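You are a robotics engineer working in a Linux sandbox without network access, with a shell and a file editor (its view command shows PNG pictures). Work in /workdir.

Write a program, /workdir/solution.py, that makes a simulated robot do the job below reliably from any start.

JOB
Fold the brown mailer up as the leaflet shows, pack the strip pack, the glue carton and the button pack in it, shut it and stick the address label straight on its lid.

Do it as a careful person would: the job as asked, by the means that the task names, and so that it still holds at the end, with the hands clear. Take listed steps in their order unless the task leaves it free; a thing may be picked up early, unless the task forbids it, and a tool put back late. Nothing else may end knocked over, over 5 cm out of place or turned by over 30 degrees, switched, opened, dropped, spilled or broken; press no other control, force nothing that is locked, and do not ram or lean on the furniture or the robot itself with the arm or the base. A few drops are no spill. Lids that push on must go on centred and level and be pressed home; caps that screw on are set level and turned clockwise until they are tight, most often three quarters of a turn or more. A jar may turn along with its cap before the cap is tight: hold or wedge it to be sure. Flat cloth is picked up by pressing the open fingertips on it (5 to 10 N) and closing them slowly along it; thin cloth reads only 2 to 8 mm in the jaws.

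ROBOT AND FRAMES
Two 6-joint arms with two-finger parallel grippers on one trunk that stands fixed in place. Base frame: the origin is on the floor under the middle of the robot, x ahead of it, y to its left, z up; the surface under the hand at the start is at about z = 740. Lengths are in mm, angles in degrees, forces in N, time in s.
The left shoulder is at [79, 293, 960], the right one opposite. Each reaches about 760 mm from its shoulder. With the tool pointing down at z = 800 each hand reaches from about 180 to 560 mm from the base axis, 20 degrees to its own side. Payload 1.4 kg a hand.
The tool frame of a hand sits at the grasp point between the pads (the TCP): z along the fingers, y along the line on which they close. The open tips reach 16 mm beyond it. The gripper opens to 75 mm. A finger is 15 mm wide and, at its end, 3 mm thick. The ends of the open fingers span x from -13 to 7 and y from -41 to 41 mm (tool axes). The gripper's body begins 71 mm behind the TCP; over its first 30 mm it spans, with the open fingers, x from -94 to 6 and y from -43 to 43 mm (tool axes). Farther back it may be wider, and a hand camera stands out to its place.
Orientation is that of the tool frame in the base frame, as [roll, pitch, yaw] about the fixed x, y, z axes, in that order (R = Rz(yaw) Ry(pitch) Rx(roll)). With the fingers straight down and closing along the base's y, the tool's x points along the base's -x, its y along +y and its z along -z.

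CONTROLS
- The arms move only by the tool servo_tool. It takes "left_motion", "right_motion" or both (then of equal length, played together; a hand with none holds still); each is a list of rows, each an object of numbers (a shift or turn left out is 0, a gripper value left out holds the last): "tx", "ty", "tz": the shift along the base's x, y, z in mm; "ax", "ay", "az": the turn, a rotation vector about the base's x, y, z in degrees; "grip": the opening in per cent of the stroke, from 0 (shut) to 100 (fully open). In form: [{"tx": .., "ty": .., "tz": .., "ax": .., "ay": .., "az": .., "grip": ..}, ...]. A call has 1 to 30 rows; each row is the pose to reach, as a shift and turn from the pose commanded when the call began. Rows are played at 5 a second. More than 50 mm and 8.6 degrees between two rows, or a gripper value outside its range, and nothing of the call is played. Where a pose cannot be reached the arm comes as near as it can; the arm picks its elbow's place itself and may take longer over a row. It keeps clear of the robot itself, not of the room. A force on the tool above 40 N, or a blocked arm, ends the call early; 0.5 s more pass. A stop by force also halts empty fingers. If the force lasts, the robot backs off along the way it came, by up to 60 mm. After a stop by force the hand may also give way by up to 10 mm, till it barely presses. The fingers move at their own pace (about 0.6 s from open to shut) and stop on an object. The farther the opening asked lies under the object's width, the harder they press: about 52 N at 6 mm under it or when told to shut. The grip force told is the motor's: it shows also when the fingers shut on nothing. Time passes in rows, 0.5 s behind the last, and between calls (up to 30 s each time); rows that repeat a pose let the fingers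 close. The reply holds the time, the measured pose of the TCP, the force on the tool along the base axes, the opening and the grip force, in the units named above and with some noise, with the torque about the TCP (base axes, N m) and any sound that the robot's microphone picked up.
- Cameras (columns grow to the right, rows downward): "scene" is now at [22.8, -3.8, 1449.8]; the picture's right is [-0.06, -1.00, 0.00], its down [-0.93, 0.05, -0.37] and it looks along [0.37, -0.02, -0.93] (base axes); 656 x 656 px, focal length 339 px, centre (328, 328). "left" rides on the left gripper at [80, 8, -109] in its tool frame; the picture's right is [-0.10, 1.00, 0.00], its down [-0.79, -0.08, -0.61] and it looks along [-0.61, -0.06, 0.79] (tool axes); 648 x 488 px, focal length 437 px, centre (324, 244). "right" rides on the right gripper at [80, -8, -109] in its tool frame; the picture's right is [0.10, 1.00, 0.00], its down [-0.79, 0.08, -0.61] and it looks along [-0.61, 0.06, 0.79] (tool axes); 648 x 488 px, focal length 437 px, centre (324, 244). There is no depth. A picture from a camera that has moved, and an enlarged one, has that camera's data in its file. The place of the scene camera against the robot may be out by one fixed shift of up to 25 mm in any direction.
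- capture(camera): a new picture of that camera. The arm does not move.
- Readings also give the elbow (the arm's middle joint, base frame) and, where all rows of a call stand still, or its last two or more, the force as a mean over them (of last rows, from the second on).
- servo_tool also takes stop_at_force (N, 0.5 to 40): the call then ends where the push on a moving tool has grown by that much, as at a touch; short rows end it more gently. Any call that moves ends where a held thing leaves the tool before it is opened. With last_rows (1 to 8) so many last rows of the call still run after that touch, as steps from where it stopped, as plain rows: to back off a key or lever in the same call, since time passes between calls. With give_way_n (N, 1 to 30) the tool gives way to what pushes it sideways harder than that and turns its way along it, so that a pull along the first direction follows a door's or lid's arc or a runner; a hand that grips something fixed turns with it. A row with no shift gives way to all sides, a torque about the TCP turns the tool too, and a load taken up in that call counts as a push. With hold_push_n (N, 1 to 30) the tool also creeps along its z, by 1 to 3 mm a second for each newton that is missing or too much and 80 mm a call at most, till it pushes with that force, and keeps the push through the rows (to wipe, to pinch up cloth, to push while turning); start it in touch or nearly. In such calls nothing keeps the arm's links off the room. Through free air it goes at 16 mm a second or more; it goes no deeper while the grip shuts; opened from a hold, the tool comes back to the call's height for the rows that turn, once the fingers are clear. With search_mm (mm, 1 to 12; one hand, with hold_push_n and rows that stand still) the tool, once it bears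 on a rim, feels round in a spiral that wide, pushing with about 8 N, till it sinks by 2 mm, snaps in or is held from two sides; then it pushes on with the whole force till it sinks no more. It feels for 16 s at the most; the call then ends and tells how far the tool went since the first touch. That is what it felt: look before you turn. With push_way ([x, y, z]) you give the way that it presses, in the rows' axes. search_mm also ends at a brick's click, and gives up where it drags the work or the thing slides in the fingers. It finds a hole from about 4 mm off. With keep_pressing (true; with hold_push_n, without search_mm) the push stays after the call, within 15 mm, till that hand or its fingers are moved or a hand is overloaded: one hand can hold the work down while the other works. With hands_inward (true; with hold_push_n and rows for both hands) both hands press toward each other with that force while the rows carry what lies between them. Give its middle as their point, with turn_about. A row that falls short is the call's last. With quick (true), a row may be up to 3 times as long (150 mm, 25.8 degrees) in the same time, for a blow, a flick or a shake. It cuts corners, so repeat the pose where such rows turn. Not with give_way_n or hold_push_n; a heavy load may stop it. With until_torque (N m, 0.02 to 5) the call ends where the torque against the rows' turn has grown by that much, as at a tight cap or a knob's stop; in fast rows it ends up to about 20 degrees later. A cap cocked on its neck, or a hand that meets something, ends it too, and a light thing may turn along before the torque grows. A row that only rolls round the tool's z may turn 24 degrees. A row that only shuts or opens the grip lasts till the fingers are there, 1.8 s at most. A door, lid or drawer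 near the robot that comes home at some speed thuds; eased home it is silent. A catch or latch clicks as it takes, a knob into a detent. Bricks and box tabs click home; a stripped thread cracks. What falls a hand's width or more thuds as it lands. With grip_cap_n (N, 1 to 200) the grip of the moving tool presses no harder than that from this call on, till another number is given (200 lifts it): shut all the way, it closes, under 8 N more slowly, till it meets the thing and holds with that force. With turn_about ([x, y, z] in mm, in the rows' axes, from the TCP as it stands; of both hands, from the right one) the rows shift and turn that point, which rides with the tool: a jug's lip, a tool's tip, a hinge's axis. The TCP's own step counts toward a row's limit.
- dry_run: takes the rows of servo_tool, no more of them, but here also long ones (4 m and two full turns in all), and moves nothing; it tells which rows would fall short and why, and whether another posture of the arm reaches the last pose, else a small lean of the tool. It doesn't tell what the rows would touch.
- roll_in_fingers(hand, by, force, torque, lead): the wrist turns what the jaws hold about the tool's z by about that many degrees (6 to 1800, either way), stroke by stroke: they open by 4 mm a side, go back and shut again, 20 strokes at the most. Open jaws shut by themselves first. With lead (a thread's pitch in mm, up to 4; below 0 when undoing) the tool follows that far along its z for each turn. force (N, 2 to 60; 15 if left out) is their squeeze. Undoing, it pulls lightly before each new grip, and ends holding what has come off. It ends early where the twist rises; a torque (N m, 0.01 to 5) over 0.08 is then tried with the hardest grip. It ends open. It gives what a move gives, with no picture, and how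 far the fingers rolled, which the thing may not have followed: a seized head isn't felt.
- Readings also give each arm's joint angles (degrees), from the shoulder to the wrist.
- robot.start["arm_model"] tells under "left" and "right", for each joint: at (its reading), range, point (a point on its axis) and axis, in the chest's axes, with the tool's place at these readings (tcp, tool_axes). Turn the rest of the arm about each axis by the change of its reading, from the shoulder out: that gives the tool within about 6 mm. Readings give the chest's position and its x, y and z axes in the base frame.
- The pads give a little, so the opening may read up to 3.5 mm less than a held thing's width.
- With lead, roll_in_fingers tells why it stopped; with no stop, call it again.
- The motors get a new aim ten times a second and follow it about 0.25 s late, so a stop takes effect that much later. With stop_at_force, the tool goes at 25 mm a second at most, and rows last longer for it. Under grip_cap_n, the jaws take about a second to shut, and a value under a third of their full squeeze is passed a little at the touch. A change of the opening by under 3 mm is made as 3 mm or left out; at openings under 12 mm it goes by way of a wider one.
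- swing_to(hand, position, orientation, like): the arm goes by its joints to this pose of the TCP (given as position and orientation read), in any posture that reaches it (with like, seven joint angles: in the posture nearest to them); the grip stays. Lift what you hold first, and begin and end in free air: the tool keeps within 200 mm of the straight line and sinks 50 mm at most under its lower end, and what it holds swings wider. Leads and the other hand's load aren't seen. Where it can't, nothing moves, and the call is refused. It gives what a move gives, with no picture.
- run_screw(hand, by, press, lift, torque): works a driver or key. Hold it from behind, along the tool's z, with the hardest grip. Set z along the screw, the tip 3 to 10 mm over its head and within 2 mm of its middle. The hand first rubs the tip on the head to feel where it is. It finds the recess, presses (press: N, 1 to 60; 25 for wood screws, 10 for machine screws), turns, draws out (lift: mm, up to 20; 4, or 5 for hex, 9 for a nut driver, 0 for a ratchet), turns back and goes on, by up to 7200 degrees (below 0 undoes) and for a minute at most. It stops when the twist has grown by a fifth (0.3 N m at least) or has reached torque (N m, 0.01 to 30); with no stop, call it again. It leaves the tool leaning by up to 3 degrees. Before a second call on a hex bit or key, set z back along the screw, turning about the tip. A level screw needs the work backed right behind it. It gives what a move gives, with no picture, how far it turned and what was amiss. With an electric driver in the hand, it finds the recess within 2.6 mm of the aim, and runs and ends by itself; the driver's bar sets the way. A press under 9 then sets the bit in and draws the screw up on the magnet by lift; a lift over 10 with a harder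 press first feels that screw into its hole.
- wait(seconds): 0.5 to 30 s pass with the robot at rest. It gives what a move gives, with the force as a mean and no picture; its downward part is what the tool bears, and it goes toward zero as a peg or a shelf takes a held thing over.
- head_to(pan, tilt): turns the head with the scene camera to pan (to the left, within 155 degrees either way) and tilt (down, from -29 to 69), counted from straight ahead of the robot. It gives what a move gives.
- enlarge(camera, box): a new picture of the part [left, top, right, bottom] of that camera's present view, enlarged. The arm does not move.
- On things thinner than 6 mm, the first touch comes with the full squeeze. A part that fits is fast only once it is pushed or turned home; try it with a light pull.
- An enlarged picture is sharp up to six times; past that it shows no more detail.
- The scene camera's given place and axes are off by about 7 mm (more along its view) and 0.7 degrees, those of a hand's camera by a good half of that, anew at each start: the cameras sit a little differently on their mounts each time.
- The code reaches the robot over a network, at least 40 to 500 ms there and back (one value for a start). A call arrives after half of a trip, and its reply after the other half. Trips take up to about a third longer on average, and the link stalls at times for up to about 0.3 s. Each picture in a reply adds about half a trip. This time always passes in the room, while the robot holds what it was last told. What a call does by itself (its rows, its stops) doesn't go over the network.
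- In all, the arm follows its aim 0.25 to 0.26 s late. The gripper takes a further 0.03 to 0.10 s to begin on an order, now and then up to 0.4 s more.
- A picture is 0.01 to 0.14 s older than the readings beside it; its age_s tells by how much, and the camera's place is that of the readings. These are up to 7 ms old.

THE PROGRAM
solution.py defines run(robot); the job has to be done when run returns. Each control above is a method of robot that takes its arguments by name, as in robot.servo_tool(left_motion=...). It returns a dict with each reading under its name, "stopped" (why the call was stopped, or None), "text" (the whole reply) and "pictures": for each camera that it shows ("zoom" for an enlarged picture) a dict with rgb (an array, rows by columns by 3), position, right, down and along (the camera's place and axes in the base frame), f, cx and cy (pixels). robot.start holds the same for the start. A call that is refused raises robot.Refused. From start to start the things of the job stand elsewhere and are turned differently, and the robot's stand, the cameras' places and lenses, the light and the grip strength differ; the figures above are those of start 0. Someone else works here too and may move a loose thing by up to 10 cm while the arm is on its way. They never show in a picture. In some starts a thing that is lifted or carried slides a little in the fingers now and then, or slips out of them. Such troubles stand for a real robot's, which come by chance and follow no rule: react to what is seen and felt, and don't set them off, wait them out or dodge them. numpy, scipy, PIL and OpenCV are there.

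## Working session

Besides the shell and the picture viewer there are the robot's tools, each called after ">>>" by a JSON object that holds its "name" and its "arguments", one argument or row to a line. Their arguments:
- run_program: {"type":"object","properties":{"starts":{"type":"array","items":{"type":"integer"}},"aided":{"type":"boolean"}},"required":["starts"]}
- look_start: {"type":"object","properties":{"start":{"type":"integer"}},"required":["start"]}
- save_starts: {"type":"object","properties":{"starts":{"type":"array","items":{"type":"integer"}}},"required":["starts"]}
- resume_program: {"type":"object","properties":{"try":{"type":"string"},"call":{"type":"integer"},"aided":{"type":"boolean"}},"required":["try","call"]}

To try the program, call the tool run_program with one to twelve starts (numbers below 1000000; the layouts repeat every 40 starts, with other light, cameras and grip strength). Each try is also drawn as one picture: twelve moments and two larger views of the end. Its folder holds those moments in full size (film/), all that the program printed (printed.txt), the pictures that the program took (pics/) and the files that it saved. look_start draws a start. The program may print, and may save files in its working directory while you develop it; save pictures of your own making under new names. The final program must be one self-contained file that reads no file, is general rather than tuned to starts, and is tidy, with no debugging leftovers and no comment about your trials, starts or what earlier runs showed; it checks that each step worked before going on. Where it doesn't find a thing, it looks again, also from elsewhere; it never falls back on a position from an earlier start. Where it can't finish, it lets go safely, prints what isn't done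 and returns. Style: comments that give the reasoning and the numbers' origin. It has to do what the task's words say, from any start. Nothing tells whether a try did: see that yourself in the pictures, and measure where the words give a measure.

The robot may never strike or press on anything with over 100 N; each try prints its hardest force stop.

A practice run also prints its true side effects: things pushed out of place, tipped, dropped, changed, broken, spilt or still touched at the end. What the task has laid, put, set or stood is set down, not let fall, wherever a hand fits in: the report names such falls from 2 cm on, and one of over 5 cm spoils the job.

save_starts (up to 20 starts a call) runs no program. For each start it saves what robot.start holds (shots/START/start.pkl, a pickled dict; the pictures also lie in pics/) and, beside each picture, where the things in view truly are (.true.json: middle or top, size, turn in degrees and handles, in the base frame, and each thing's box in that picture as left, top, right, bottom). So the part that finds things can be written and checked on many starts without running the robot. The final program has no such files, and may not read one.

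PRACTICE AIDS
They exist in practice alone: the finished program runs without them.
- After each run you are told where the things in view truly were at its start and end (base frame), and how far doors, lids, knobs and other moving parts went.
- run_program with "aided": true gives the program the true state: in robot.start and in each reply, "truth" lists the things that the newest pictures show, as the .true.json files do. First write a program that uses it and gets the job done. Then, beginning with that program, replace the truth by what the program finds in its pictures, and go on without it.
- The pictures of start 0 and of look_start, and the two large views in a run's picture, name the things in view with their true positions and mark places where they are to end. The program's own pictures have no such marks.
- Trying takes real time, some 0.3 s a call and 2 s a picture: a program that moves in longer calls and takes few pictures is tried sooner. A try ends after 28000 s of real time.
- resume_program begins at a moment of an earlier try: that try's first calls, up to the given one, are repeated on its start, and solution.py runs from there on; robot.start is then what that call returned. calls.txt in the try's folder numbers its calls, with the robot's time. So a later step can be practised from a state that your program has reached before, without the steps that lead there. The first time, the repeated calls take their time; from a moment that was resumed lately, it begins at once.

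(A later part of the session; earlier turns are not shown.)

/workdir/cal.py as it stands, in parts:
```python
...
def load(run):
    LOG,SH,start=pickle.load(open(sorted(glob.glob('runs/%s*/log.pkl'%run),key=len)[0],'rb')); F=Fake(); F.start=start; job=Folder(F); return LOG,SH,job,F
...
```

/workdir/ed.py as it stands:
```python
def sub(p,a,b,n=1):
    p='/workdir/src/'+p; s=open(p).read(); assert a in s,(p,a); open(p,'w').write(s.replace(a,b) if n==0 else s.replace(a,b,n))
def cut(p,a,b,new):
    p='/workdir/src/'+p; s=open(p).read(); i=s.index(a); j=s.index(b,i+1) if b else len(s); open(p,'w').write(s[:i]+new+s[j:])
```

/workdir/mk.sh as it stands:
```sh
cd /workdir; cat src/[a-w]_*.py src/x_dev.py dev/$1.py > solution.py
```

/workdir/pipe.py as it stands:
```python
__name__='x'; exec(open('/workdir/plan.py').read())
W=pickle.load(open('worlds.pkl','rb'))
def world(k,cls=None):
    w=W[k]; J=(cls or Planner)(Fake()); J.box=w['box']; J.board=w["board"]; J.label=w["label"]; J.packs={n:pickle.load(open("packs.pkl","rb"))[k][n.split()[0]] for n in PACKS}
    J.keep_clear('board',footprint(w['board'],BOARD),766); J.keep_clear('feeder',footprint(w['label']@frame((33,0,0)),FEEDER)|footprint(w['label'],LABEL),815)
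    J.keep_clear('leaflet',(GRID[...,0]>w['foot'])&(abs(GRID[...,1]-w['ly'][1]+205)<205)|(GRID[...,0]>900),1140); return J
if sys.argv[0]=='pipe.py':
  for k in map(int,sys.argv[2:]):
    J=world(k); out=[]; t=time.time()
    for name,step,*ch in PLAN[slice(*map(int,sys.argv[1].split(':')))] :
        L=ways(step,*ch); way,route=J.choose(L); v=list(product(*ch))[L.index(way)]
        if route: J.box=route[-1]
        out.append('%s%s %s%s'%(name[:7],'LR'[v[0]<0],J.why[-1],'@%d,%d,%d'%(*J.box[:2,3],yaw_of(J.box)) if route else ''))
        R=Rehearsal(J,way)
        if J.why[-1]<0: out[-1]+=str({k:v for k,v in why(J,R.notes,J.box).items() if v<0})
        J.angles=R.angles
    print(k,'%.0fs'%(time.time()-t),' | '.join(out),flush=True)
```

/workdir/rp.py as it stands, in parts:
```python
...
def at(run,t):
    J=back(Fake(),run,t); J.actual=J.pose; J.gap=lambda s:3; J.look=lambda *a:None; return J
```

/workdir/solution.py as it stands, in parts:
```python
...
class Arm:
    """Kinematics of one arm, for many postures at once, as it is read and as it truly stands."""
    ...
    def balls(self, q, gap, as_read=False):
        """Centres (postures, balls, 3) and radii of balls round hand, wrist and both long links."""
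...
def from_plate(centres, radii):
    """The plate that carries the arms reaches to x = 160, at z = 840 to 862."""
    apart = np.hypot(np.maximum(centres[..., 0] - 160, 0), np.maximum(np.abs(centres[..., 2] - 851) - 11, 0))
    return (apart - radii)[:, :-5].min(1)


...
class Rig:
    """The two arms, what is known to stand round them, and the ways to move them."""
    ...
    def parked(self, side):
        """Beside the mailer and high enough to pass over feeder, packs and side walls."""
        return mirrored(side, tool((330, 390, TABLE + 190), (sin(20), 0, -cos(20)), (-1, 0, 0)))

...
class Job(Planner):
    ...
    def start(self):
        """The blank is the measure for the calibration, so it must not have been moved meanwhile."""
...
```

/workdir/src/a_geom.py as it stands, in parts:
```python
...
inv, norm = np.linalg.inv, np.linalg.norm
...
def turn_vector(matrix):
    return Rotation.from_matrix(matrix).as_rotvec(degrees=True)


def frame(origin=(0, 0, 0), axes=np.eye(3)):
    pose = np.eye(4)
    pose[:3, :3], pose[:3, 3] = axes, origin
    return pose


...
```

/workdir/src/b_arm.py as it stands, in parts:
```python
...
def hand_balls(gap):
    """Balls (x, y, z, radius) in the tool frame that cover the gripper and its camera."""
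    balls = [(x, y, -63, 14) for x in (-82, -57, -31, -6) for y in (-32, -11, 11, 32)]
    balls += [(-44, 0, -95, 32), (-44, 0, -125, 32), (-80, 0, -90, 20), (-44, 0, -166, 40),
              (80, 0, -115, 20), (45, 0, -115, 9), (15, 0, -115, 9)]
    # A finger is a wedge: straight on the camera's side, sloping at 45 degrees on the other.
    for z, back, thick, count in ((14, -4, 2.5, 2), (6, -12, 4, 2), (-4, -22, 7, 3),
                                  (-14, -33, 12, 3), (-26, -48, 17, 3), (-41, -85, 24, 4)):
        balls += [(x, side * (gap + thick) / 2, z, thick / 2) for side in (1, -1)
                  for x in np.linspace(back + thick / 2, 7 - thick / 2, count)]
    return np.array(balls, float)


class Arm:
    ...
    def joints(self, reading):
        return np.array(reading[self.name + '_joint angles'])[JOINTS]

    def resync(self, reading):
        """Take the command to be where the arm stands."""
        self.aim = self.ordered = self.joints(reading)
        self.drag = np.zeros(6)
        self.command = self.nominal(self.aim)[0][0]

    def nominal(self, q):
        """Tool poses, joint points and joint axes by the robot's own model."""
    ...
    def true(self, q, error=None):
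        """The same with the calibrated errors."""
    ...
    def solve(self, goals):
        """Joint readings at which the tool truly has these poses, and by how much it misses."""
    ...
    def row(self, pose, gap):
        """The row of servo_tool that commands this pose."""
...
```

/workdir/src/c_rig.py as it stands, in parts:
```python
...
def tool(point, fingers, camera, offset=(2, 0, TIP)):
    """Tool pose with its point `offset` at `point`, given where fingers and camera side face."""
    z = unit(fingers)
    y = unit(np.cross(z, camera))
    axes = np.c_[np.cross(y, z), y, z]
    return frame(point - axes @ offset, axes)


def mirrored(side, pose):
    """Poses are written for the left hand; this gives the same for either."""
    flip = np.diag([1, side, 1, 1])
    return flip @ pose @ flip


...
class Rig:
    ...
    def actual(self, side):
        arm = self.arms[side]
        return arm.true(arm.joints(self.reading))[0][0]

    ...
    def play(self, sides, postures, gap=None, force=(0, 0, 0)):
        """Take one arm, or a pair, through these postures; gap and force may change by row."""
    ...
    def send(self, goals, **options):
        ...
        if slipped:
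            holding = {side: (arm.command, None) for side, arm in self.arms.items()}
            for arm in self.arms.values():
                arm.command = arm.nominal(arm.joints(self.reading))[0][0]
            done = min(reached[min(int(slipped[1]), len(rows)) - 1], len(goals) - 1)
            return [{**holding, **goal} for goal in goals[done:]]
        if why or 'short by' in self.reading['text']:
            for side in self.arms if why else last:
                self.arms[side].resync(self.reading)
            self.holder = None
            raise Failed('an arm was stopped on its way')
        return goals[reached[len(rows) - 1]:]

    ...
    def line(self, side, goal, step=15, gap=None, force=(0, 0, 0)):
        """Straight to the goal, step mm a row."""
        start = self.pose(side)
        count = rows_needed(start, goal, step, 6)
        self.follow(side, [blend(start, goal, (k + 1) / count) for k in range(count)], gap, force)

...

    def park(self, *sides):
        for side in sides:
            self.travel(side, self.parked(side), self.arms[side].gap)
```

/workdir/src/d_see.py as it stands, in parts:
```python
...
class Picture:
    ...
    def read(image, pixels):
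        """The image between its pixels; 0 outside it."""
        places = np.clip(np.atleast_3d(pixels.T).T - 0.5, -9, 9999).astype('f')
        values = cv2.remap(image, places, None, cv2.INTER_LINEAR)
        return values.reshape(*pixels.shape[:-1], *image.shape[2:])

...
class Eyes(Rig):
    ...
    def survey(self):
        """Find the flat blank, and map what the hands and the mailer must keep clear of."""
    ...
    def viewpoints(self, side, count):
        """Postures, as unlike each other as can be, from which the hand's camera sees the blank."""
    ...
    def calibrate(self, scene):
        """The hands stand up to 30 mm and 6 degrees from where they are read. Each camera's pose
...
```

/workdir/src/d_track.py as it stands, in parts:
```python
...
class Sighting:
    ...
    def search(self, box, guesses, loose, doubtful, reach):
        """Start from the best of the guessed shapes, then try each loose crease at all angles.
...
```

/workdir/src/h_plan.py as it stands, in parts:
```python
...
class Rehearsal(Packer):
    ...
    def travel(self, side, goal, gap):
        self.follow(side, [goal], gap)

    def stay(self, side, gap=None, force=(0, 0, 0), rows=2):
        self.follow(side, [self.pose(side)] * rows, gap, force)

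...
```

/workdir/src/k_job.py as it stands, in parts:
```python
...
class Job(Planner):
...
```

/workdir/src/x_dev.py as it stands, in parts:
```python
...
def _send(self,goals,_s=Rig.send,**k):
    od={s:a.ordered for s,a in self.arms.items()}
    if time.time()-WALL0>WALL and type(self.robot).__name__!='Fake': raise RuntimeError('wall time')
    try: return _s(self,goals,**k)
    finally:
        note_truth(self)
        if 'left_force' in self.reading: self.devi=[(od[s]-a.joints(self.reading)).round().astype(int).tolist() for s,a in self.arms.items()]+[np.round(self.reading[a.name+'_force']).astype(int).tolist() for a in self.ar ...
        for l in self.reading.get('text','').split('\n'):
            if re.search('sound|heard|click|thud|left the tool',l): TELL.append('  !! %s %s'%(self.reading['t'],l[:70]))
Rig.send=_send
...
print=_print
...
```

```bash
cd /workdir; python3 - <<'E'
exec(open('/workdir/ed.py').read())
sub('x_dev.py',"if re.search('sound|heard|click|thud|left the tool',l): TELL.append('  !! %s %s'%(self.reading['t'],l[:70]))","if re.search('sound|heard|click|thud|left the tool|short by|stopped|Stopped',l): TELL.append('  !! %s %s'%(self.reading['t'],l[:330 if 'short by' in l else 110]))")
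E
cat > dev/f0.py <<'E'
def trial(robot):
    job=Job(robot); job.calibrate(job.survey()); print('ALL DONE')
E
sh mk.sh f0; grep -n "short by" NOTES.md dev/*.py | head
```

```text
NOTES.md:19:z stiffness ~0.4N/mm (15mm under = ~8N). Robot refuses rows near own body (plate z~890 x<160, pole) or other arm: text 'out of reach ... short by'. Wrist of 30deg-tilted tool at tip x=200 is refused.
```

>>> {"name": "run_program", "arguments": {
  "starts": [64]
}}

```text
start 64: the program ran to its end; ended at 27 s after 9 calls; force stops 0; side effects: none; picture: runs/087_start64/film.png
truly, at the start (base frame, mm): brown mailer middle [413.0, 212.0, 741.0], turned -92.0 degrees; strip pack middle [630.0, 622.0, 757.0], turned 14.0 degrees; brown mailer inside top [417.0, 212.0, 743.0], turned -92.0 degrees; glue carton middle [649.0, 549.0, 757.0], turned 14.0 degrees; button pack middle [667.0, 476.0, 757.0], turned 14.0 degrees; address label middle [516.0, -252.0, 815.0], turned -82.0 degrees; brown mailer left front ear middle [316.0, 351.0, 741.0], turned to -0.0 degrees (shut 90.0, open 0.0); brown mailer right front ear middle [307.0, 81.0, 741.0], turned to -0.0 degrees (shut 90.0, open 0.0); brown mailer right wall top middle [407.0, 27.0, 741.0], turned to 0.0 degrees (shut 90.0, open 0.0); brown mailer right inner wall middle [406.0, -12.0, 741.0], turned to 0.0 degrees (shut 90.0, open 0.0); brown mailer right outer wall middle [408.0, 67.0, 741.0], turned to 0.0 degrees (shut 90.0, open 0.0); brown mailer front wall middle [310.0, 216.0, 741.0], turned to 0.0 degrees (shut 90.0, open 0.0); brown mailer left outer wall middle [418.0, 357.0, 741.0], turned to 0.0 degrees (shut 90.0, open 0.0); brown mailer left wall top middle [419.0, 397.0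, 741.0], turned to 0.0 degrees (shut 90.0, open 0.0); brown mailer left inner wall middle [420.0, 436.0, 741.0], turned to 0.0 degrees (shut 90.0, open 0.0); brown mailer right back ear middle [510.0, 74.0, 741.0], turned to 0.0 degrees (shut 90.0, open 0.0)
truly, at the end (base frame, mm): brown mailer middle [413.0, 212.0, 741.0], turned -92.0 degrees; strip pack middle [630.0, 622.0, 757.0], turned 14.0 degrees; brown mailer inside top [417.0, 212.0, 743.0], turned -92.0 degrees; glue carton middle [649.0, 549.0, 757.0], turned 14.0 degrees; button pack middle [667.0, 476.0, 757.0], turned 14.0 degrees; address label middle [516.0, -252.0, 815.0], turned -82.0 degrees; brown mailer front wall middle [310.0, 216.0, 741.0], turned to 0.0 degrees (shut 90.0, open 0.0); brown mailer left front ear middle [316.0, 351.0, 741.0], turned to -0.0 degrees (shut 90.0, open 0.0); brown mailer right front ear middle [307.0, 81.0, 741.0], turned to -0.0 degrees (shut 90.0, open 0.0); brown mailer left outer wall middle [418.0, 357.0, 741.0], turned to 0.0 degrees (shut 90.0, open 0.0); brown mailer left wall top middle [419.0, 397.0, 741.0], turned to 0.0 degrees (shut 90.0, open 0.0); brown mailer left inner wall middle [420.0, 436.0, 741.0], turned to 0.0 degrees (shut 90.0, open 0.0); brown mailer right outer wall middle [408.0, 67.0, 741.0], turned to 0.0 degrees (shut 90.0, open 0.0); brown mailer right wall top middle [407.0, 27.0, 741.0], turned to 0.0 degrees (shut 90.0, open 0.0); brown mailer back wall middle [516.0, 209.0, 741.0], turned to -0.0 degrees (shut 90.0, open 0.0); brown mailer left back ear middle [519.0, 344.0, 741.0], turned to 0.0 degrees (shut 90.0, open 0.0)
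truly, parts that move: brown mailer left front ear turns from 90 (shut) to 0 (open) degrees: -0 at the start, -0 to -0 on the way, -0 at the end; brown mailer right front ear turns from 90 (shut) to 0 (open) degrees: -0 at the start, -0 to -0 on the way, -0 at the end; brown mailer right wall top turns from 90 (shut) to 0 (open) degrees: 0 at the start, 0 to 0 on the way, 0 at the end; brown mailer right inner wall turns from 90 (shut) to 0 (open) degrees: 0 at the start, 0 to 0 on the way, 0 at the end; brown mailer right outer wall turns from 90 (shut) to 0 (open) degrees: 0 at the start, 0 to 0 on the way, 0 at the end; brown mailer front wall turns from 90 (shut) to 0 (open) degrees: 0 at the start, 0 to 0 on the way, 0 at the end; brown mailer left outer wall turns from 90 (shut) to 0 (open) degrees: 0 at the start, 0 to 0 on the way, 0 at the end; brown mailer left wall top turns from 90 (shut) to 0 (open) degrees: 0 at the start, 0 to 0 on the way, 0 at the end
FAILED Failed('an arm was stopped on its way') [2245, 826, 554, 2171, 432, 2178, 466]
None ['left_force: [5.5, 1.9, 2.3]', 'left_joint angles: [-41.4, -25.6, 0.0, 137.7, 77.9, 58.3, 21.4]', "left hand out of reach, approached as far as the arm can: row 13 (row 13: the arm would meet the robot's body; short by 17.0 mm and 2.0 degrees)", 'right_force: [3.8, -5.5, 1.4]', 'right_joint angles: [-50.2, 21.3, 0.0, 85.1, 74.2, 90.6, -50.0]', "left joints allow a turn about the tool's z of: [20.0, -10.0]"]
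cpu 10 mem 164
```

```bash
cd /workdir; cat runs/087_start64/tell.txt | head -20
```

```text
  !! 26.8 left hand out of reach, approached as far as the arm can: row 13 (row 13: the arm would meet the robot's body; short by 17.0 mm and 2.0 degrees)
FAILED Failed('an arm was stopped on its way') [2245, 826, 554, 2171, 432, 2178, 466]
None ['left_force: [5.5, 1.9, 2.3]', 'left_joint angles: [-41.4, -25.6, 0.0, 137.7, 77.9, 58.3, 21.4]', "left hand out of reach, approached as far as the arm can: row 13 (row 13: the arm would meet the robot's body; short by 17.0 mm and 2.0 degrees)", 'right_force: [3.8, -5.5, 1.4]', 'right_joint angles: [-50.2, 21.3, 0.0, 85.1, 74.2, 90.6, -50.0]', "left joints allow a turn about the tool's z of: [20.0, -10.0]"]
```

```bash
cd /workdir; cat > dev/f0.py <<'E'
def trial(robot):
    job=Job(robot); P0=mirrored(1,tool((380,300,980),(0,0,-1),(-1,0,0))); P1=frame((30,30,30))@P0
    def home(tag):
        job.line(1,P1,25); job.line(1,P0,15); job.stay(1,rows=3); print(tag,job.actual(1)[:3,3]-P0[:3,3],turn_vector(job.actual(1)[:3,:3]@P0[:3,:3].T))
    home('first'); home('second')
    for x,z in ((200,900),(170,880),(215,870)):
        try: job.line(1,frame((x-380,0,z-980))@P0,25)
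        except Failed as e: print([l for l in job.reading['text'].split('\n') if 'short' in l],job.actual(1)[:3,3])
        home('after')
    home('again')
    a=job.arms[1]; qs=a.solve([frame((x-380,0,z-980))@P0 for x,z in ((340,960),(300,940),(260,920),(220,900),(180,880),(220,900),(260,920),(300,940),(340,960))])[0]
    try: job.play(1,qs)
    except Failed as e: print([l for l in job.reading['text'].split('\n') if 'short' in l],job.actual(1)[:3,3])
    home('middle')
E
sh mk.sh f0
```

```text
(no output)
```

>>> {"name": "resume_program", "arguments": {
  "try": "087_start64",
  "call": 2
}}

```text
start 64: the program ran to its end; ended at 8 s after 0 calls; force stops 0; side effects: none; picture: runs/088_start64/film.png
truly, at the start (base frame, mm): brown mailer middle [413.0, 212.0, 741.0], turned -92.0 degrees; strip pack middle [630.0, 622.0, 757.0], turned 14.0 degrees; brown mailer inside top [417.0, 212.0, 743.0], turned -92.0 degrees; glue carton middle [649.0, 549.0, 757.0], turned 14.0 degrees; button pack middle [667.0, 476.0, 757.0], turned 14.0 degrees; address label middle [516.0, -252.0, 815.0], turned -82.0 degrees; brown mailer left front ear middle [316.0, 351.0, 741.0], turned to -0.0 degrees (shut 90.0, open 0.0); brown mailer right front ear middle [307.0, 81.0, 741.0], turned to -0.0 degrees (shut 90.0, open 0.0); brown mailer right wall top middle [407.0, 27.0, 741.0], turned to 0.0 degrees (shut 90.0, open 0.0); brown mailer right inner wall middle [406.0, -12.0, 741.0], turned to 0.0 degrees (shut 90.0, open 0.0); brown mailer right outer wall middle [408.0, 67.0, 741.0], turned to 0.0 degrees (shut 90.0, open 0.0); brown mailer front wall middle [310.0, 216.0, 741.0], turned to 0.0 degrees (shut 90.0, open 0.0); brown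 mailer left outer wall middle [418.0, 357.0, 741.0], turned to 0.0 degrees (shut 90.0, open 0.0); brown mailer left wall top middle [419.0, 397.0, 741.0], turned to 0.0 degrees (shut 90.0, open 0.0); brown mailer left inner wall middle [420.0, 436.0, 741.0], turned to 0.0 degrees (shut 90.0, open 0.0); brown mailer right back ear middle [510.0, 74.0, 741.0], turned to 0.0 degrees (shut 90.0, open 0.0)
truly, at the end (base frame, mm): brown mailer middle [413.0, 212.0, 741.0], turned -92.0 degrees; strip pack middle [630.0, 622.0, 757.0], turned 14.0 degrees; brown mailer inside top [417.0, 212.0, 743.0], turned -92.0 degrees; glue carton middle [649.0, 549.0, 757.0], turned 14.0 degrees; button pack middle [667.0, 476.0, 757.0], turned 14.0 degrees; address label middle [516.0, -252.0, 815.0], turned -82.0 degrees; brown mailer left inner wall middle [420.0, 436.0, 741.0], turned to 0.0 degrees (shut 90.0, open 0.0); brown mailer left front ear middle [316.0, 351.0, 741.0], turned to -0.0 degrees (shut 90.0, open 0.0); brown mailer left wall top middle [419.0, 397.0, 741.0], turned to 0.0 degrees (shut 90.0, open 0.0); brown mailer left outer wall middle [418.0, 357.0, 741.0], turned to 0.0 degrees (shut 90.0, open 0.0); brown mailer left back ear middle [519.0, 344.0, 741.0], turned to 0.0 degrees (shut 90.0, open 0.0); brown mailer front wall middle [310.0, 216.0, 741.0], turned to 0.0 degrees (shut 90.0, open 0.0)
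truly, parts that move: brown mailer left front ear turns from 90 (shut) to 0 (open) degrees: -0 at the start, -0 to -0 on the way, -0 at the end; brown mailer right front ear turns from 90 (shut) to 0 (open) degrees: -0 at the start, -0 to -0 on the way, -0 at the end; brown mailer right wall top turns from 90 (shut) to 0 (open) degrees: 0 at the start, 0 to 0 on the way, 0 at the end; brown mailer right inner wall turns from 90 (shut) to 0 (open) degrees: 0 at the start, 0 to 0 on the way, 0 at the end; brown mailer right outer wall turns from 90 (shut) to 0 (open) degrees: 0 at the start, 0 to 0 on the way, 0 at the end; brown mailer front wall turns from 90 (shut) to 0 (open) degrees: 0 at the start, 0 to 0 on the way, 0 at the end; brown mailer left outer wall turns from 90 (shut) to 0 (open) degrees: 0 at the start, 0 to 0 on the way, 0 at the end; brown mailer left wall top turns from 90 (shut) to 0 (open) degrees: 0 at the start, 0 to 0 on the way, 0 at the end
FAILED Failed('the left arm cannot reach its work') [2248, 2247, 479, 472]
cpu 1 mem 98
```

```bash
cd /workdir; cat > dev/f0.py <<'E'
def trial(robot):
    job=Job(robot); P0=job.parked(1); P1=frame((30,-30,-20))@P0
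    def home(tag):
        job.line(1,P1,25); job.line(1,P0,15); job.stay(1,rows=3); print(tag,job.actual(1)[:3,3]-P0[:3,3],turn_vector(job.actual(1)[:3,:3]@P0[:3,:3].T))
    job.play(1,np.linspace(job.arms[1].aim,job.arms[1].solve([P0])[0][0],15))
    home('first'); home('second')
    a=job.arms[1]
    def go(pts):
        qs=a.solve([frame((x-330,0,z-930))@P0 for x,z in pts])[0]
        try: job.play(1,qs); print('ok')
        except Failed as e: print([l for l in job.reading['text'].split('\n') if 'short' in l],job.actual(1)[:3,3])
    for x,z in ((270,850),(250,830),(240,800)):
        go(np.linspace((330,930),(x,z),7)); home('after')
    home('again')
    w=np.linspace((330,930),(250,830),7); go([*w,*w[::-1]]); home('middle')
E
sh mk.sh f0; cat > dry1.py <<'E'
__name__='x'; exec(open('/workdir/solution.py').read())
S=pickle.load(open('shots/24/start.pkl','rb')); a=Arm(1,S); r=Rig.__new__(Rig); P0=r.parked(1)
for x,z in ((330,930),(270,850),(250,830),(240,800)):
    q,m=a.solve([frame((x-330,0,z-930))@P0]); print(q,m,from_plate(*a.balls(q,60)))
print(from_plate(*a.balls(np.array([[-41.4,-25.6,137.7,77.9,58.3,21.4]]),75))); c,rr=a.balls(np.array([[-41.4,-25.6,137.7,77.9,58.3,21.4]]),75); print(c[0,-14:]); print(a.points)
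E
python3 dry1.py
```

```text
[[-19.8  -5.9 117.7  49.3  83.4 -18.7]] [0.1] [152.4]
[[-25.3 -13.  142.5  32.2  81.6 -23.9]] [0.] [64.4]
[[-27.8 -14.7 148.9  28.   80.8 -26.4]] [0.] [44.4]
[[-29.2 -11.4 154.8  19.   80.4 -27.8]] [0.] [14.4]
[72.3]
[[ 231.6  304.5 1009.8]
 [ 221.3  285.9 1017.8]
 [ 196.3  420.  1081.5]
 [ 176.3  402.4 1086.2]
 [ 176.7  402.8 1161.2]
 [ 139.2  369.8 1168.6]
 [ 101.8  336.7 1175.9]
 [  64.3  303.7 1183.2]
 [  26.9  270.7 1190.5]
 [ -10.5  237.7 1197.8]
 [   6.6  252.8 1150.2]
 [  23.7  267.9 1102.6]
 [  40.8  283.  1055. ]
 [  57.9  298.  1007.4]]
[[  60.   299.9  918.9]
 [  69.4  317.6  959.8]
 [ 111.3  396.8 1208.1]
 [ 229.2  619.5 1195.9]
 [ 248.5  655.9 1122.8]
 [ 230.5  621.6 1086.6]]
```

```bash
cd /workdir; grep -l dry_run dev/*.py *.py | head; cat dev/$(grep -l dry_run dev/*.py | tail -1 | xargs basename) | head -30; ls runs/*/dry* runs/*/*.pkl 2>/dev/null | grep -v states | head
```

```text
dev/g1.py
def trial(robot):
    job=Job(robot); dice=np.random.default_rng(1); out=[]
    job.step_aside(RIGHT)
    s=LEFT; arm=job.arms[s]
    for y0 in (60,200):
      job.travel(s,tool((420,y0,TABLE+120),lean(10,5),(-1,0.3,0)),40)
      n=0
      while n<220:
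        sw,fw,b=dice.uniform((-5,-35,-20),(55,30,200))
        P=tool((dice.uniform(150,300),y0+dice.uniform(-130,130),TABLE+dice.uniform(0,90)),lean(sw,fw),(cos(b+60),sin(b+60),0))
        path=[blend(arm.command,P,k) for k in np.linspace(0,1,12)]
        q,miss=arm.solve(path)
        if miss.max()>1: continue
        m=from_plate(*arm.balls(q,40,True))
        if not -50<m[-1]<45 or m.argmin()<9: continue
        r=robot.dry_run(left_motion=[arm.row(P,None)]); n+=1
        out.append((arm.command,P,q,{k:v for k,v in r.items() if k!='pictures'}))
        if n<4: print(m[-1],r['text'][:400])
    pickle.dump(out,open('dry.pkl','wb'))
runs/005_start36/log.pkl
runs/006_start36/log.pkl
runs/007_start36/log.pkl
runs/008_start36/log.pkl
runs/009_start36/log.pkl
runs/010_start36/log.pkl
runs/011_start36/log.pkl
runs/012_start36/log.pkl
runs/014_start36/log.pkl
runs/015_start36/log.pkl
```

```bash
cd /workdir; cat > dev/f0.py <<'E'
def trial(robot):
    job=Job(robot); P0=job.parked(1); P1=frame((30,-30,-20))@P0
    def home(tag):
        job.line(1,P1,25); job.line(1,P0,15); job.stay(1,rows=3); print(tag,job.actual(1)[:3,3]-P0[:3,3],turn_vector(job.actual(1)[:3,:3]@P0[:3,:3].T))
    job.play(1,np.linspace(job.arms[1].aim,job.arms[1].solve([P0])[0][0],15))
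    home('first'); home('second')
    a=job.arms[1]
    for j1 in (-70,-41,-20,0,20,45):
        s=''
        for j2 in (-15,-20,-24,-28,-32,-38):
            q=np.array([j1,j2,125,60,70,20.]); r=robot.dry_run(left_motion=[a.row(a.nominal(q)[0][0],None)])
            s+=' %d:%s'%(j2,'X' if 'short' in r['text'] or 'body' in r['text'] else '.')
        print(j1,s)
    print(r['text'][:500])
    def go(q):
        try: job.play(1,q); print('ok')
        except Failed as e: print([l[-110:] for l in job.reading['text'].split('\n') if 'short' in l],a.joints(job.reading))
    for j2 in (-28,-34,-45):
        go(np.linspace(a.aim,[-41.4,j2,137.7,77.9,58.3,21.4],10)); job.play(1,np.linspace(a.aim,a.solve([P0])[0][0],10)); home('after')
    home('again')
    w=np.linspace(a.aim,[-41.4,-34,137.7,77.9,58.3,21.4],10); go([*w,*w[::-1]]); home('middle')
E
sh mk.sh f0
```

```text
(no output)
```

>>> {"name": "resume_program", "arguments": {
  "try": "087_start64",
  "call": 2
}}

```text
start 64: the program ran to its end; ended at 65 s after 65 calls; force stops 0; side effects: none; picture: runs/089_start64/film.png
truly, at the start (base frame, mm): brown mailer middle [413.0, 212.0, 741.0], turned -92.0 degrees; strip pack middle [630.0, 622.0, 757.0], turned 14.0 degrees; brown mailer inside top [417.0, 212.0, 743.0], turned -92.0 degrees; glue carton middle [649.0, 549.0, 757.0], turned 14.0 degrees; button pack middle [667.0, 476.0, 757.0], turned 14.0 degrees; address label middle [516.0, -252.0, 815.0], turned -82.0 degrees; brown mailer left front ear middle [316.0, 351.0, 741.0], turned to -0.0 degrees (shut 90.0, open 0.0); brown mailer right front ear middle [307.0, 81.0, 741.0], turned to -0.0 degrees (shut 90.0, open 0.0); brown mailer right wall top middle [407.0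, 27.0, 741.0], turned to 0.0 degrees (shut 90.0, open 0.0); brown mailer right inner wall middle [406.0, -12.0, 741.0], turned to 0.0 degrees (shut 90.0, open 0.0); brown mailer right outer wall middle [408.0, 67.0, 741.0], turned to 0.0 degrees (shut 90.0, open 0.0); brown mailer front wall middle [310.0, 216.0, 741.0], turned to 0.0 degrees (shut 90.0, open 0.0); brown mailer left outer wall middle [418.0, 357.0, 741.0], turned to 0.0 degrees (shut 90.0, open 0.0); brown mailer left wall top middle [419.0, 397.0, 741.0], turned to 0.0 degrees (shut 90.0, open 0.0); brown mailer left inner wall middle [420.0, 436.0, 741.0], turned to 0.0 degrees (shut 90.0, open 0.0); brown mailer right back ear middle [510.0, 74.0, 741.0], turned to 0.0 degrees (shut 90.0, open 0.0)
truly, at the end (base frame, mm): brown mailer middle [413.0, 212.0, 741.0], turned -92.0 degrees; strip pack middle [630.0, 622.0, 757.0], turned 14.0 degrees; brown mailer inside top [417.0, 212.0, 743.0], turned -92.0 degrees; glue carton middle [649.0, 549.0, 757.0], turned 14.0 degrees; button pack middle [667.0, 476.0, 757.0], turned 14.0 degrees; address label middle [516.0, -252.0, 815.0], turned -82.0 degrees; brown mailer left front ear middle [316.0, 351.0, 741.0], turned to -0.0 degrees (shut 90.0, open 0.0); brown mailer left wall top middle [419.0, 397.0, 741.0], turned to 0.0 degrees (shut 90.0, open 0.0); brown mailer left outer wall middle [418.0, 357.0, 741.0], turned to 0.0 degrees (shut 90.0, open 0.0); brown mailer left inner wall middle [420.0, 436.0, 741.0], turned to 0.0 degrees (shut 90.0, open 0.0); brown mailer front wall middle [310.0, 216.0, 741.0], turned to 0.0 degrees (shut 90.0, open 0.0); brown mailer left back ear middle [519.0, 344.0, 741.0], turned to 0.0 degrees (shut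 90.0, open 0.0); brown mailer back wall middle [516.0, 209.0, 741.0], turned to -0.0 degrees (shut 90.0, open 0.0); brown mailer left lid wing middle [622.0, 330.0, 741.0], turned to 0.0 degrees (shut 90.0, open 0.0); brown mailer right front ear middle [307.0, 81.0, 741.0], turned to -0.0 degrees (shut 90.0, open 0.0); brown mailer right outer wall middle [408.0, 67.0, 741.0], turned to 0.0 degrees (shut 90.0, open 0.0)
truly, parts that move: brown mailer left front ear turns from 90 (shut) to 0 (open) degrees: -0 at the start, -0 to -0 on the way, -0 at the end; brown mailer right front ear turns from 90 (shut) to 0 (open) degrees: -0 at the start, -0 to -0 on the way, -0 at the end; brown mailer right wall top turns from 90 (shut) to 0 (open) degrees: 0 at the start, 0 to 0 on the way, 0 at the end; brown mailer right inner wall turns from 90 (shut) to 0 (open) degrees: 0 at the start, 0 to 0 on the way, 0 at the end; brown mailer right outer wall turns from 90 (shut) to 0 (open) degrees: 0 at the start, 0 to 0 on the way, 0 at the end; brown mailer front wall turns from 90 (shut) to 0 (open) degrees: 0 at the start, 0 to 0 on the way, 0 at the end; brown mailer left outer wall turns from 90 (shut) to 0 (open) degrees: 0 at the start, 0 to 0 on the way, 0 at the end; brown mailer left wall top turns from 90 (shut) to 0 (open) degrees: 0 at the start, 0 to 0 on the way, 0 at the end
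first [ 1.3 -0.6 -4. ] [-1.4  0.1 -1.5]
second [-0.6 -1.4 -4.3] [-1.6  0.7 -1.4]
-70  -15:. -20:. -24:. -28:. -32:. -38:.
-41  -15:. -20:. -24:. -28:. -32:. -38:.
-20  -15:. -20:. -24:. -28:. -32:. -38:.
0  -15:. -20:. -24:. -28:. -32:. -38:.
20  -15:. -20:. -24:. -28:. -32:. -38:.
45  -15:. -20:. -24:. -28:. -32:. -38:.
every row is in reach
ok
after [ 0.1  0.8 -3.2] [-1.5  0.2 -1.2]
ok
after [ 0.5  0.7 -3.6] [-1.4  0.2 -1.3]
ok
after [ 0.7  0.4 -3.6] [-1.6  0.4 -1.2]
again [ 2.5 -0.2 -0.8] [-1.3 -0.2 -1.4]
ok
middle [-0.1 -0.3 -4.6] [-1.6  0.6 -1.4]
cpu 1 mem 98
```

```bash
cd /workdir; cat rp.py; cat > t25.py <<'E'
exec(open('/workdir/rp.py').read())
import pickle
S=pickle.load(open('runs/087_start64/states.pkl','rb')); print(sorted(S))
E
python3 t25.py
```

```text
__name__='x'; import sys; exec(open('/workdir/pipe.py').read())
def at(run,t):
    J=back(Fake(),run,t); J.actual=J.pose; J.gap=lambda s:3; J.look=lambda *a:None; return J
[0.0, 2.3, 7.6, 22.2, 23.0, 26.8]
```

```bash
cd /workdir; cat pipe.py; cat > t25.py <<'E'
exec(open('/workdir/rp.py').read())
J=at('087_start64',23.0); a=J.arms[1]; J.robot.start=pickle.load(open('shots/24/start.pkl','rb'))
P=list(J.viewpoints(1,10)); print(a.aim); print(np.array(P))
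P.pop(np.argmin(norm(P-a.aim,axis=1))); q=P.pop(np.argmin(norm(P-a.aim,axis=1)))
def play(s,path,gap):
    for k,x in enumerate(path):
        c,r=a.balls(x,75,True); print(k+1,x,a.nominal(x)[0][0][:3,3],c[0][c[0][:-10,0].argmin()],from_plate(c,r))
J.play=play; J.travel(1,a.true(q)[0][0],75)
E
python3 t25.py
```

```text
__name__='x'; exec(open('/workdir/plan.py').read())
W=pickle.load(open('worlds.pkl','rb'))
def world(k,cls=None):
    w=W[k]; J=(cls or Planner)(Fake()); J.box=w['box']; J.board=w["board"]; J.label=w["label"]; J.packs={n:pickle.load(open("packs.pkl","rb"))[k][n.split()[0]] for n in PACKS}
    J.keep_clear('board',footprint(w['board'],BOARD),766); J.keep_clear('feeder',footprint(w['label']@frame((33,0,0)),FEEDER)|footprint(w['label'],LABEL),815)
    J.keep_clear('leaflet',(GRID[...,0]>w['foot'])&(abs(GRID[...,1]-w['ly'][1]+205)<205)|(GRID[...,0]>900),1140); return J
if sys.argv[0]=='pipe.py':
  for k in map(int,sys.argv[2:]):
    J=world(k); out=[]; t=time.time()
    for name,step,*ch in PLAN[slice(*map(int,sys.argv[1].split(':')))] :
        L=ways(step,*ch); way,route=J.choose(L); v=list(product(*ch))[L.index(way)]
        if route: J.box=route[-1]
        out.append('%s%s %s%s'%(name[:7],'LR'[v[0]<0],J.why[-1],'@%d,%d,%d'%(*J.box[:2,3],yaw_of(J.box)) if route else ''))
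        R=Rehearsal(J,way)
        if J.why[-1]<0: out[-1]+=str({k:v for k,v in why(J,R.notes,J.box).items() if v<0})
        J.angles=R.angles
    print(k,'%.0fs'%(time.time()-t),' | '.join(out),flush=True)
[-25.6  22.5  84.9  69.1  77.3  17.8]
[[ -25.4   22.6   84.7   69.1   77.4   17.9]
 [   6.9   -0.2  156.1  -20.3   57.5  109.2]
 [  72.5  -50.   149.5   68.1  117.5 -108.6]
 [   3.1    7.6  132.9    5.6  100.1 -107.3]
 [  32.1  -45.2  147.5   53.9   80.2  108.2]
 [ -43.2  -33.   146.6   78.2   55.1   22.8]
 [  61.2   12.4  108.7   57.   109.8  -13.4]
 [ -31.   -31.3  140.9   46.2   87.3 -106.4]
 [ -11.5   49.6   79.6   56.8   34.5  101.2]
 [  -0.    35.2   68.7   65.7   98.8 -108.6]]
1 [-25.6  22.5  84.9  69.1  77.3  17.8] [393.1 404.3 952.5] [ 317.3  369.6 1065.1] [215.]
2 [-26.9  18.2  89.6  69.8  75.6  18.2] [371.9 397.1 959.5] [ 297.9  364.5 1073.8] [196.6]
3 [-28.3  14.   94.4  70.5  73.9  18.5] [350.9 388.9 965.3] [ 278.5  358.3 1081.3] [179.]
4 [-29.6   9.7  99.1  71.2  72.2  18.9] [330.2 379.6 970. ] [ 259.3  351.2 1087.4] [162.2]
5 [-31.    5.4 103.9  71.9  70.5  19.3] [309.9 369.3 973.4] [ 240.4  343.2 1092.2] [146.5]
6 [-32.4   1.2 108.6  72.6  68.8  19.7] [290.2 358.2 975.7] [ 221.9  334.4 1095.7] [132.]
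7 [-33.7  -3.1 113.4  73.3  67.1  20.1] [271.2 346.3 976.7] [ 204.1  324.9 1097.8] [118.7]
8 [-35.1  -7.4 118.1  74.   65.4  20.5] [253.1 333.7 976.5] [ 186.9  314.7 1098.5] [106.9]
9 [-36.4 -11.6 122.9  74.7  63.7  20.9] [235.8 320.6 975.1] [ 170.5  304.  1097.9] [96.6]
10 [-37.8 -15.9 127.6  75.4  62.   21.2] [219.6 306.9 972.4] [ 155.   292.9 1095.9] [86.9]
11 [-39.1 -20.2 132.4  76.1  60.3  21.6] [204.5 293.  968.6] [ 140.4  281.4 1092.6] [78.5]
12 [-40.5 -24.4 137.1  76.8  58.5  22. ] [190.6 278.9 963.6] [ 126.9  269.7 1088. ] [71.5]
13 [-41.9 -28.7 141.9  77.5  56.8  22.4] [178.  264.7 957.4] [ 114.5  258.  1082.1] [65.1]
14 [-43.2 -33.  146.6  78.2  55.1  22.8] [166.7 250.5 950.1] [ 103.3  246.3 1075. ] [57.6]
```

```bash
cd /workdir; cat > dev/f0.py <<'E'
def trial(robot):
    job=Job(robot); P0=job.parked(1); P1=frame((30,-30,-20))@P0
    def home(tag):
        job.line(1,P1,25); job.line(1,P0,15); job.stay(1,rows=3); print(tag,job.actual(1)[:3,3]-P0[:3,3],turn_vector(job.actual(1)[:3,:3]@P0[:3,:3].T))
    job.play(1,np.linspace(job.arms[1].aim,job.arms[1].solve([P0])[0][0],15))
    home('first'); home('second')
    a=job.arms[1]
    def go(q):
        try: job.play(1,q); print('ok')
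        except Failed as e: print([l[-150:] for l in job.reading['text'].split('\n') if 'short' in l],a.joints(job.reading))
    for j2,j3 in ((-30,143),(-33,147),(-40,153)):
        go(np.linspace(a.aim,[-43,j2,j3,78,56,21.4],10)); job.play(1,np.linspace(a.aim,a.solve([P0])[0][0],10)); home('after')
    home('again')
    w=np.linspace(a.aim,[-43,-36,150,78,56,21.4],10); go([*w,*w[::-1]]); home('middle')
E
sh mk.sh f0
```

```text
(no output)
```

>>> {"name": "resume_program", "arguments": {
  "try": "087_start64",
  "call": 2
}}

```text
start 64: the program ran to its end; ended at 61 s after 29 calls; force stops 0; side effects: none; picture: runs/090_start64/film.png
truly, at the start (base frame, mm): brown mailer middle [413.0, 212.0, 741.0], turned -92.0 degrees; strip pack middle [630.0, 622.0, 757.0], turned 14.0 degrees; brown mailer inside top [417.0, 212.0, 743.0], turned -92.0 degrees; glue carton middle [649.0, 549.0, 757.0], turned 14.0 degrees; button pack middle [667.0, 476.0, 757.0], turned 14.0 degrees; address label middle [516.0, -252.0, 815.0], turned -82.0 degrees; brown mailer left front ear middle [316.0, 351.0, 741.0], turned to -0.0 degrees (shut 90.0, open 0.0); brown mailer right front ear middle [307.0, 81.0, 741.0], turned to -0.0 degrees (shut 90.0, open 0.0); brown mailer right wall top middle [407.0, 27.0, 741.0], turned to 0.0 degrees (shut 90.0, open 0.0); brown mailer right inner wall middle [406.0, -12.0, 741.0], turned to 0.0 degrees (shut 90.0, open 0.0); brown mailer right outer wall middle [408.0, 67.0, 741.0], turned to 0.0 degrees (shut 90.0, open 0.0); brown mailer front wall middle [310.0, 216.0, 741.0], turned to 0.0 degrees (shut 90.0, open 0.0); brown mailer left outer wall middle [418.0, 357.0, 741.0], turned to 0.0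 degrees (shut 90.0, open 0.0); brown mailer left wall top middle [419.0, 397.0, 741.0], turned to 0.0 degrees (shut 90.0, open 0.0); brown mailer left inner wall middle [420.0, 436.0, 741.0], turned to 0.0 degrees (shut 90.0, open 0.0); brown mailer right back ear middle [510.0, 74.0, 741.0], turned to 0.0 degrees (shut 90.0, open 0.0)
truly, at the end (base frame, mm): brown mailer middle [413.0, 212.0, 741.0], turned -92.0 degrees; strip pack middle [630.0, 622.0, 757.0], turned 14.0 degrees; brown mailer inside top [417.0, 212.0, 743.0], turned -92.0 degrees; glue carton middle [649.0, 549.0, 757.0], turned 14.0 degrees; button pack middle [667.0, 476.0, 757.0], turned 14.0 degrees; address label middle [516.0, -252.0, 815.0], turned -82.0 degrees; brown mailer left front ear middle [316.0, 351.0, 741.0], turned to -0.0 degrees (shut 90.0, open 0.0); brown mailer left wall top middle [419.0, 397.0, 741.0], turned to 0.0 degrees (shut 90.0, open 0.0); brown mailer left outer wall middle [418.0, 357.0, 741.0], turned to 0.0 degrees (shut 90.0, open 0.0); brown mailer left inner wall middle [420.0, 436.0, 741.0], turned to 0.0 degrees (shut 90.0, open 0.0); brown mailer front wall middle [310.0, 216.0, 741.0], turned to 0.0 degrees (shut 90.0, open 0.0); brown mailer left back ear middle [519.0, 344.0, 741.0], turned to 0.0 degrees (shut 90.0, open 0.0); brown mailer back wall middle [516.0, 209.0, 741.0], turned to -0.0 degrees (shut 90.0, open 0.0); brown mailer right front ear middle [307.0, 81.0, 741.0], turned to -0.0 degrees (shut 90.0, open 0.0); brown mailer left lid wing middle [622.0, 330.0, 741.0], turned to 0.0 degrees (shut 90.0, open 0.0); brown mailer right outer wall middle [408.0, 67.0, 741.0], turned to 0.0 degrees (shut 90.0, open 0.0)
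truly, parts that move: brown mailer left front ear turns from 90 (shut) to 0 (open) degrees: -0 at the start, -0 to -0 on the way, -0 at the end; brown mailer right front ear turns from 90 (shut) to 0 (open) degrees: -0 at the start, -0 to -0 on the way, -0 at the end; brown mailer right wall top turns from 90 (shut) to 0 (open) degrees: 0 at the start, 0 to 0 on the way, 0 at the end; brown mailer right inner wall turns from 90 (shut) to 0 (open) degrees: 0 at the start, 0 to 0 on the way, 0 at the end; brown mailer right outer wall turns from 90 (shut) to 0 (open) degrees: 0 at the start, 0 to 0 on the way, 0 at the end; brown mailer front wall turns from 90 (shut) to 0 (open) degrees: 0 at the start, 0 to 0 on the way, 0 at the end; brown mailer left outer wall turns from 90 (shut) to 0 (open) degrees: 0 at the start, 0 to 0 on the way, 0 at the end; brown mailer left wall top turns from 90 (shut) to 0 (open) degrees: 0 at the start, 0 to 0 on the way, 0 at the end
first [ 0.4 -0.8 -4.5] [-1.4  0.3 -1.3]
second [ 0.1 -0.8 -3.7] [-1.5  0.5 -1.4]
["left hand out of reach, approached as far as the arm can: row 18 (row 18: the arm would meet the robot's body; short by 12.0 mm and 6.0 degrees)"] [-41.  -26.9 140.6  73.4  58.2  14.4]
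after [-4.1 -5.6  1.8] [-1.8  1.   1.5]
["left hand out of reach, approached as far as the arm can: row 15 (row 15: the arm would meet the robot's body; short by 5.0 mm and 2.0 degrees)"] [-37.5 -26.9 140.   72.   61.8  12.2]
after [-4.1 -7.7  1.3] [-1.9  0.8  1.6]
["left hand out of reach, approached as far as the arm can: row 10 (row 10: the arm would meet the robot's body; short by 9.0 mm and 3.0 degrees)"] [-30.3 -22.8 134.6  63.8  69.5   1.6]
after [-7.3 -6.7 -0.8] [-1.7  1.3  1.6]
again [-6.1 -7.2  1.1] [-1.8  0.9  1.7]
["left hand out of reach, approached as far as the arm can: row 11 (row 11: the arm would meet the robot's body; short by 16.0 mm and 5.0 degrees)"] [-31.7 -21.7 134.7  64.4  68.9   1.9]
middle [-4.9 -8.1  0.7] [-1.6  0.9  1.1]
cpu 1 mem 98
```

```bash
cd /workdir; python3 - <<'E'
exec(open('/workdir/ed.py').read())
sub('c_rig.py','''    def park(self, *sides):
        for side in sides:
            self.travel(side, self.parked(side), self.arms[side].gap)''','''    def park(self, *sides):
        for side in sides:
            arm = self.arms[side]
            self.travel(side, self.parked(side), arm.gap)
            if arm.adrift:
                # Rows count from the last command, which a stop leaves uncertain by a centimetre.
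                self.reading = self.robot.swing_to(
                    hand=arm.name, position=arm.command[:3, 3].tolist(), like=np.insert(arm.aim, 2, 0).tolist(),
                    orientation=Rotation.from_matrix(arm.command[:3, :3]).as_euler('xyz', degrees=True).tolist())
                arm.adrift = False''')
sub('c_rig.py','''                self.arms[side].resync(self.reading)
''','''                self.arms[side].resync(self.reading)
                self.arms[side].adrift = True
''')
sub('b_arm.py','''in the tool frame

    def __init__''','''in the tool frame
    adrift = False      # whether its command is known only roughly

    def __init__''')
E
cat > dev/f0.py <<'E'
def trial(robot):
    job=Job(robot); P0=job.parked(1); P1=frame((30,-30,-20))@P0
    def home(tag):
        job.line(1,P1,25); job.line(1,P0,15); job.stay(1,rows=3); print(tag,job.actual(1)[:3,3]-P0[:3,3],turn_vector(job.actual(1)[:3,:3]@P0[:3,:3].T))
    job.play(1,np.linspace(job.arms[1].aim,job.arms[1].solve([P0])[0][0],15))
    home('first'); home('second')
    a=job.arms[1]; a.adrift=True; job.park(1); print(job.reading['t'],job.reading['text'][:200]); home('anchored'); home('anchored')
    def go(q):
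        try: job.play(1,q); print('ok')
        except Failed as e: print([l[-50:] for l in job.reading['text'].split('\n') if 'short' in l],a.joints(job.reading))
    for j2,j3 in ((-30,143),(-40,153)):
        go(np.linspace(a.aim,[-43,j2,j3,78,56,21.4],10)); job.play(1,np.linspace(a.aim,a.solve([P0])[0][0],10)); home('after'); job.park(1); home('anchored'); home('anchored')
E
sh mk.sh f0
```

```text
(no output)
```

>>> {"name": "resume_program", "arguments": {
  "try": "087_start64",
  "call": 2
}}

```text
start 64: the program ran to its end; ended at 67 s after 41 calls; force stops 0; side effects: none; picture: runs/091_start64/film.png
truly, at the start (base frame, mm): brown mailer middle [413.0, 212.0, 741.0], turned -92.0 degrees; strip pack middle [630.0, 622.0, 757.0], turned 14.0 degrees; brown mailer inside top [417.0, 212.0, 743.0], turned -92.0 degrees; glue carton middle [649.0, 549.0, 757.0], turned 14.0 degrees; button pack middle [667.0, 476.0, 757.0], turned 14.0 degrees; address label middle [516.0, -252.0, 815.0], turned -82.0 degrees; brown mailer left front ear middle [316.0, 351.0, 741.0], turned to -0.0 degrees (shut 90.0, open 0.0); brown mailer right front ear middle [307.0, 81.0, 741.0], turned to -0.0 degrees (shut 90.0, open 0.0); brown mailer right wall top middle [407.0, 27.0, 741.0], turned to 0.0 degrees (shut 90.0, open 0.0); brown mailer right inner wall middle [406.0, -12.0, 741.0], turned to 0.0 degrees (shut 90.0, open 0.0); brown mailer right outer wall middle [408.0, 67.0, 741.0], turned to 0.0 degrees (shut 90.0, open 0.0); brown mailer front wall middle [310.0, 216.0, 741.0], turned to 0.0 degrees (shut 90.0, open 0.0); brown mailer left outer wall middle [418.0, 357.0, 741.0], turned to 0.0 degrees (shut 90.0, open 0.0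); brown mailer left wall top middle [419.0, 397.0, 741.0], turned to 0.0 degrees (shut 90.0, open 0.0); brown mailer left inner wall middle [420.0, 436.0, 741.0], turned to 0.0 degrees (shut 90.0, open 0.0); brown mailer right back ear middle [510.0, 74.0, 741.0], turned to 0.0 degrees (shut 90.0, open 0.0)
truly, at the end (base frame, mm): brown mailer middle [413.0, 212.0, 741.0], turned -92.0 degrees; strip pack middle [630.0, 622.0, 757.0], turned 14.0 degrees; brown mailer inside top [417.0, 212.0, 743.0], turned -92.0 degrees; glue carton middle [649.0, 549.0, 757.0], turned 14.0 degrees; button pack middle [667.0, 476.0, 757.0], turned 14.0 degrees; address label middle [516.0, -252.0, 815.0], turned -82.0 degrees; brown mailer left front ear middle [316.0, 351.0, 741.0], turned to -0.0 degrees (shut 90.0, open 0.0); brown mailer left wall top middle [419.0, 397.0, 741.0], turned to 0.0 degrees (shut 90.0, open 0.0); brown mailer left outer wall middle [418.0, 357.0, 741.0], turned to 0.0 degrees (shut 90.0, open 0.0); brown mailer left inner wall middle [420.0, 436.0, 741.0], turned to 0.0 degrees (shut 90.0, open 0.0); brown mailer front wall middle [310.0, 216.0, 741.0], turned to 0.0 degrees (shut 90.0, open 0.0); brown mailer left back ear middle [519.0, 344.0, 741.0], turned to 0.0 degrees (shut 90.0, open 0.0); brown mailer back wall middle [516.0, 209.0, 741.0], turned to -0.0 degrees (shut 90.0, open 0.0); brown mailer left lid wing middle [622.0, 330.0, 741.0], turned to 0.0 degrees (shut 90.0, open 0.0); brown mailer right front ear middle [307.0, 81.0, 741.0], turned to -0.0 degrees (shut 90.0, open 0.0); brown mailer right outer wall middle [408.0, 67.0, 741.0], turned to 0.0 degrees (shut 90.0, open 0.0)
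truly, parts that move: brown mailer left front ear turns from 90 (shut) to 0 (open) degrees: -0 at the start, -0 to -0 on the way, -0 at the end; brown mailer right front ear turns from 90 (shut) to 0 (open) degrees: -0 at the start, -0 to -0 on the way, -0 at the end; brown mailer right wall top turns from 90 (shut) to 0 (open) degrees: 0 at the start, 0 to 0 on the way, 0 at the end; brown mailer right inner wall turns from 90 (shut) to 0 (open) degrees: 0 at the start, 0 to 0 on the way, 0 at the end; brown mailer right outer wall turns from 90 (shut) to 0 (open) degrees: 0 at the start, 0 to 0 on the way, 0 at the end; brown mailer front wall turns from 90 (shut) to 0 (open) degrees: 0 at the start, 0 to 0 on the way, 0 at the end; brown mailer left outer wall turns from 90 (shut) to 0 (open) degrees: 0 at the start, 0 to 0 on the way, 0 at the end; brown mailer left wall top turns from 90 (shut) to 0 (open) degrees: 0 at the start, 0 to 0 on the way, 0 at the end
first [ 1.2 -0.3 -3. ] [-1.4 -0.1 -1.2]
second [ 0.4 -0.3 -4.1] [-1.7  0.6 -1.2]
20.6 t: 20.6
left_position: [327.7, 388.8, 948.0]
left_orientation: [-179.0, 20.7, 178.9]
left_force: [3.3, 3.1, -0.9]
left_ft_torque: [-0.01, -0.12, -0.13]
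left_finger_gap: 60.1
left_grasp_force: 0.1
left
anchored [-0.9 -1.8 -1.2] [-0.5  0.3 -0. ]
anchored [ 1.4 -1.   2.7] [-0.  -0.6 -0.3]
["the robot's body; short by 4.0 mm and 2.0 degrees)"] [-39.5 -27.3 139.5  74.1  59.8  16. ]
after [-2.8 -8.2  3.1] [-1.9  1.1  1.8]
anchored [-2.2 -2.5 -2.8] [-0.6  0.8 -0.1]
anchored [ 2.1 -0.8  0.5] [-0.1 -0.4 -0.3]
["the robot's body; short by 8.0 mm and 2.0 degrees)"] [-30.7 -22.2 134.1  63.1  70.4  -0.4]
after [-5.1 -8.1 -0.1] [-1.6  0.9  1.4]
anchored [ 0.4 -0.3 -1. ] [-0.1 -0.  -0. ]
anchored [ 0.1 -0.2  0.3] [-0.3 -0.1 -0.1]
cpu 1 mem 98
```

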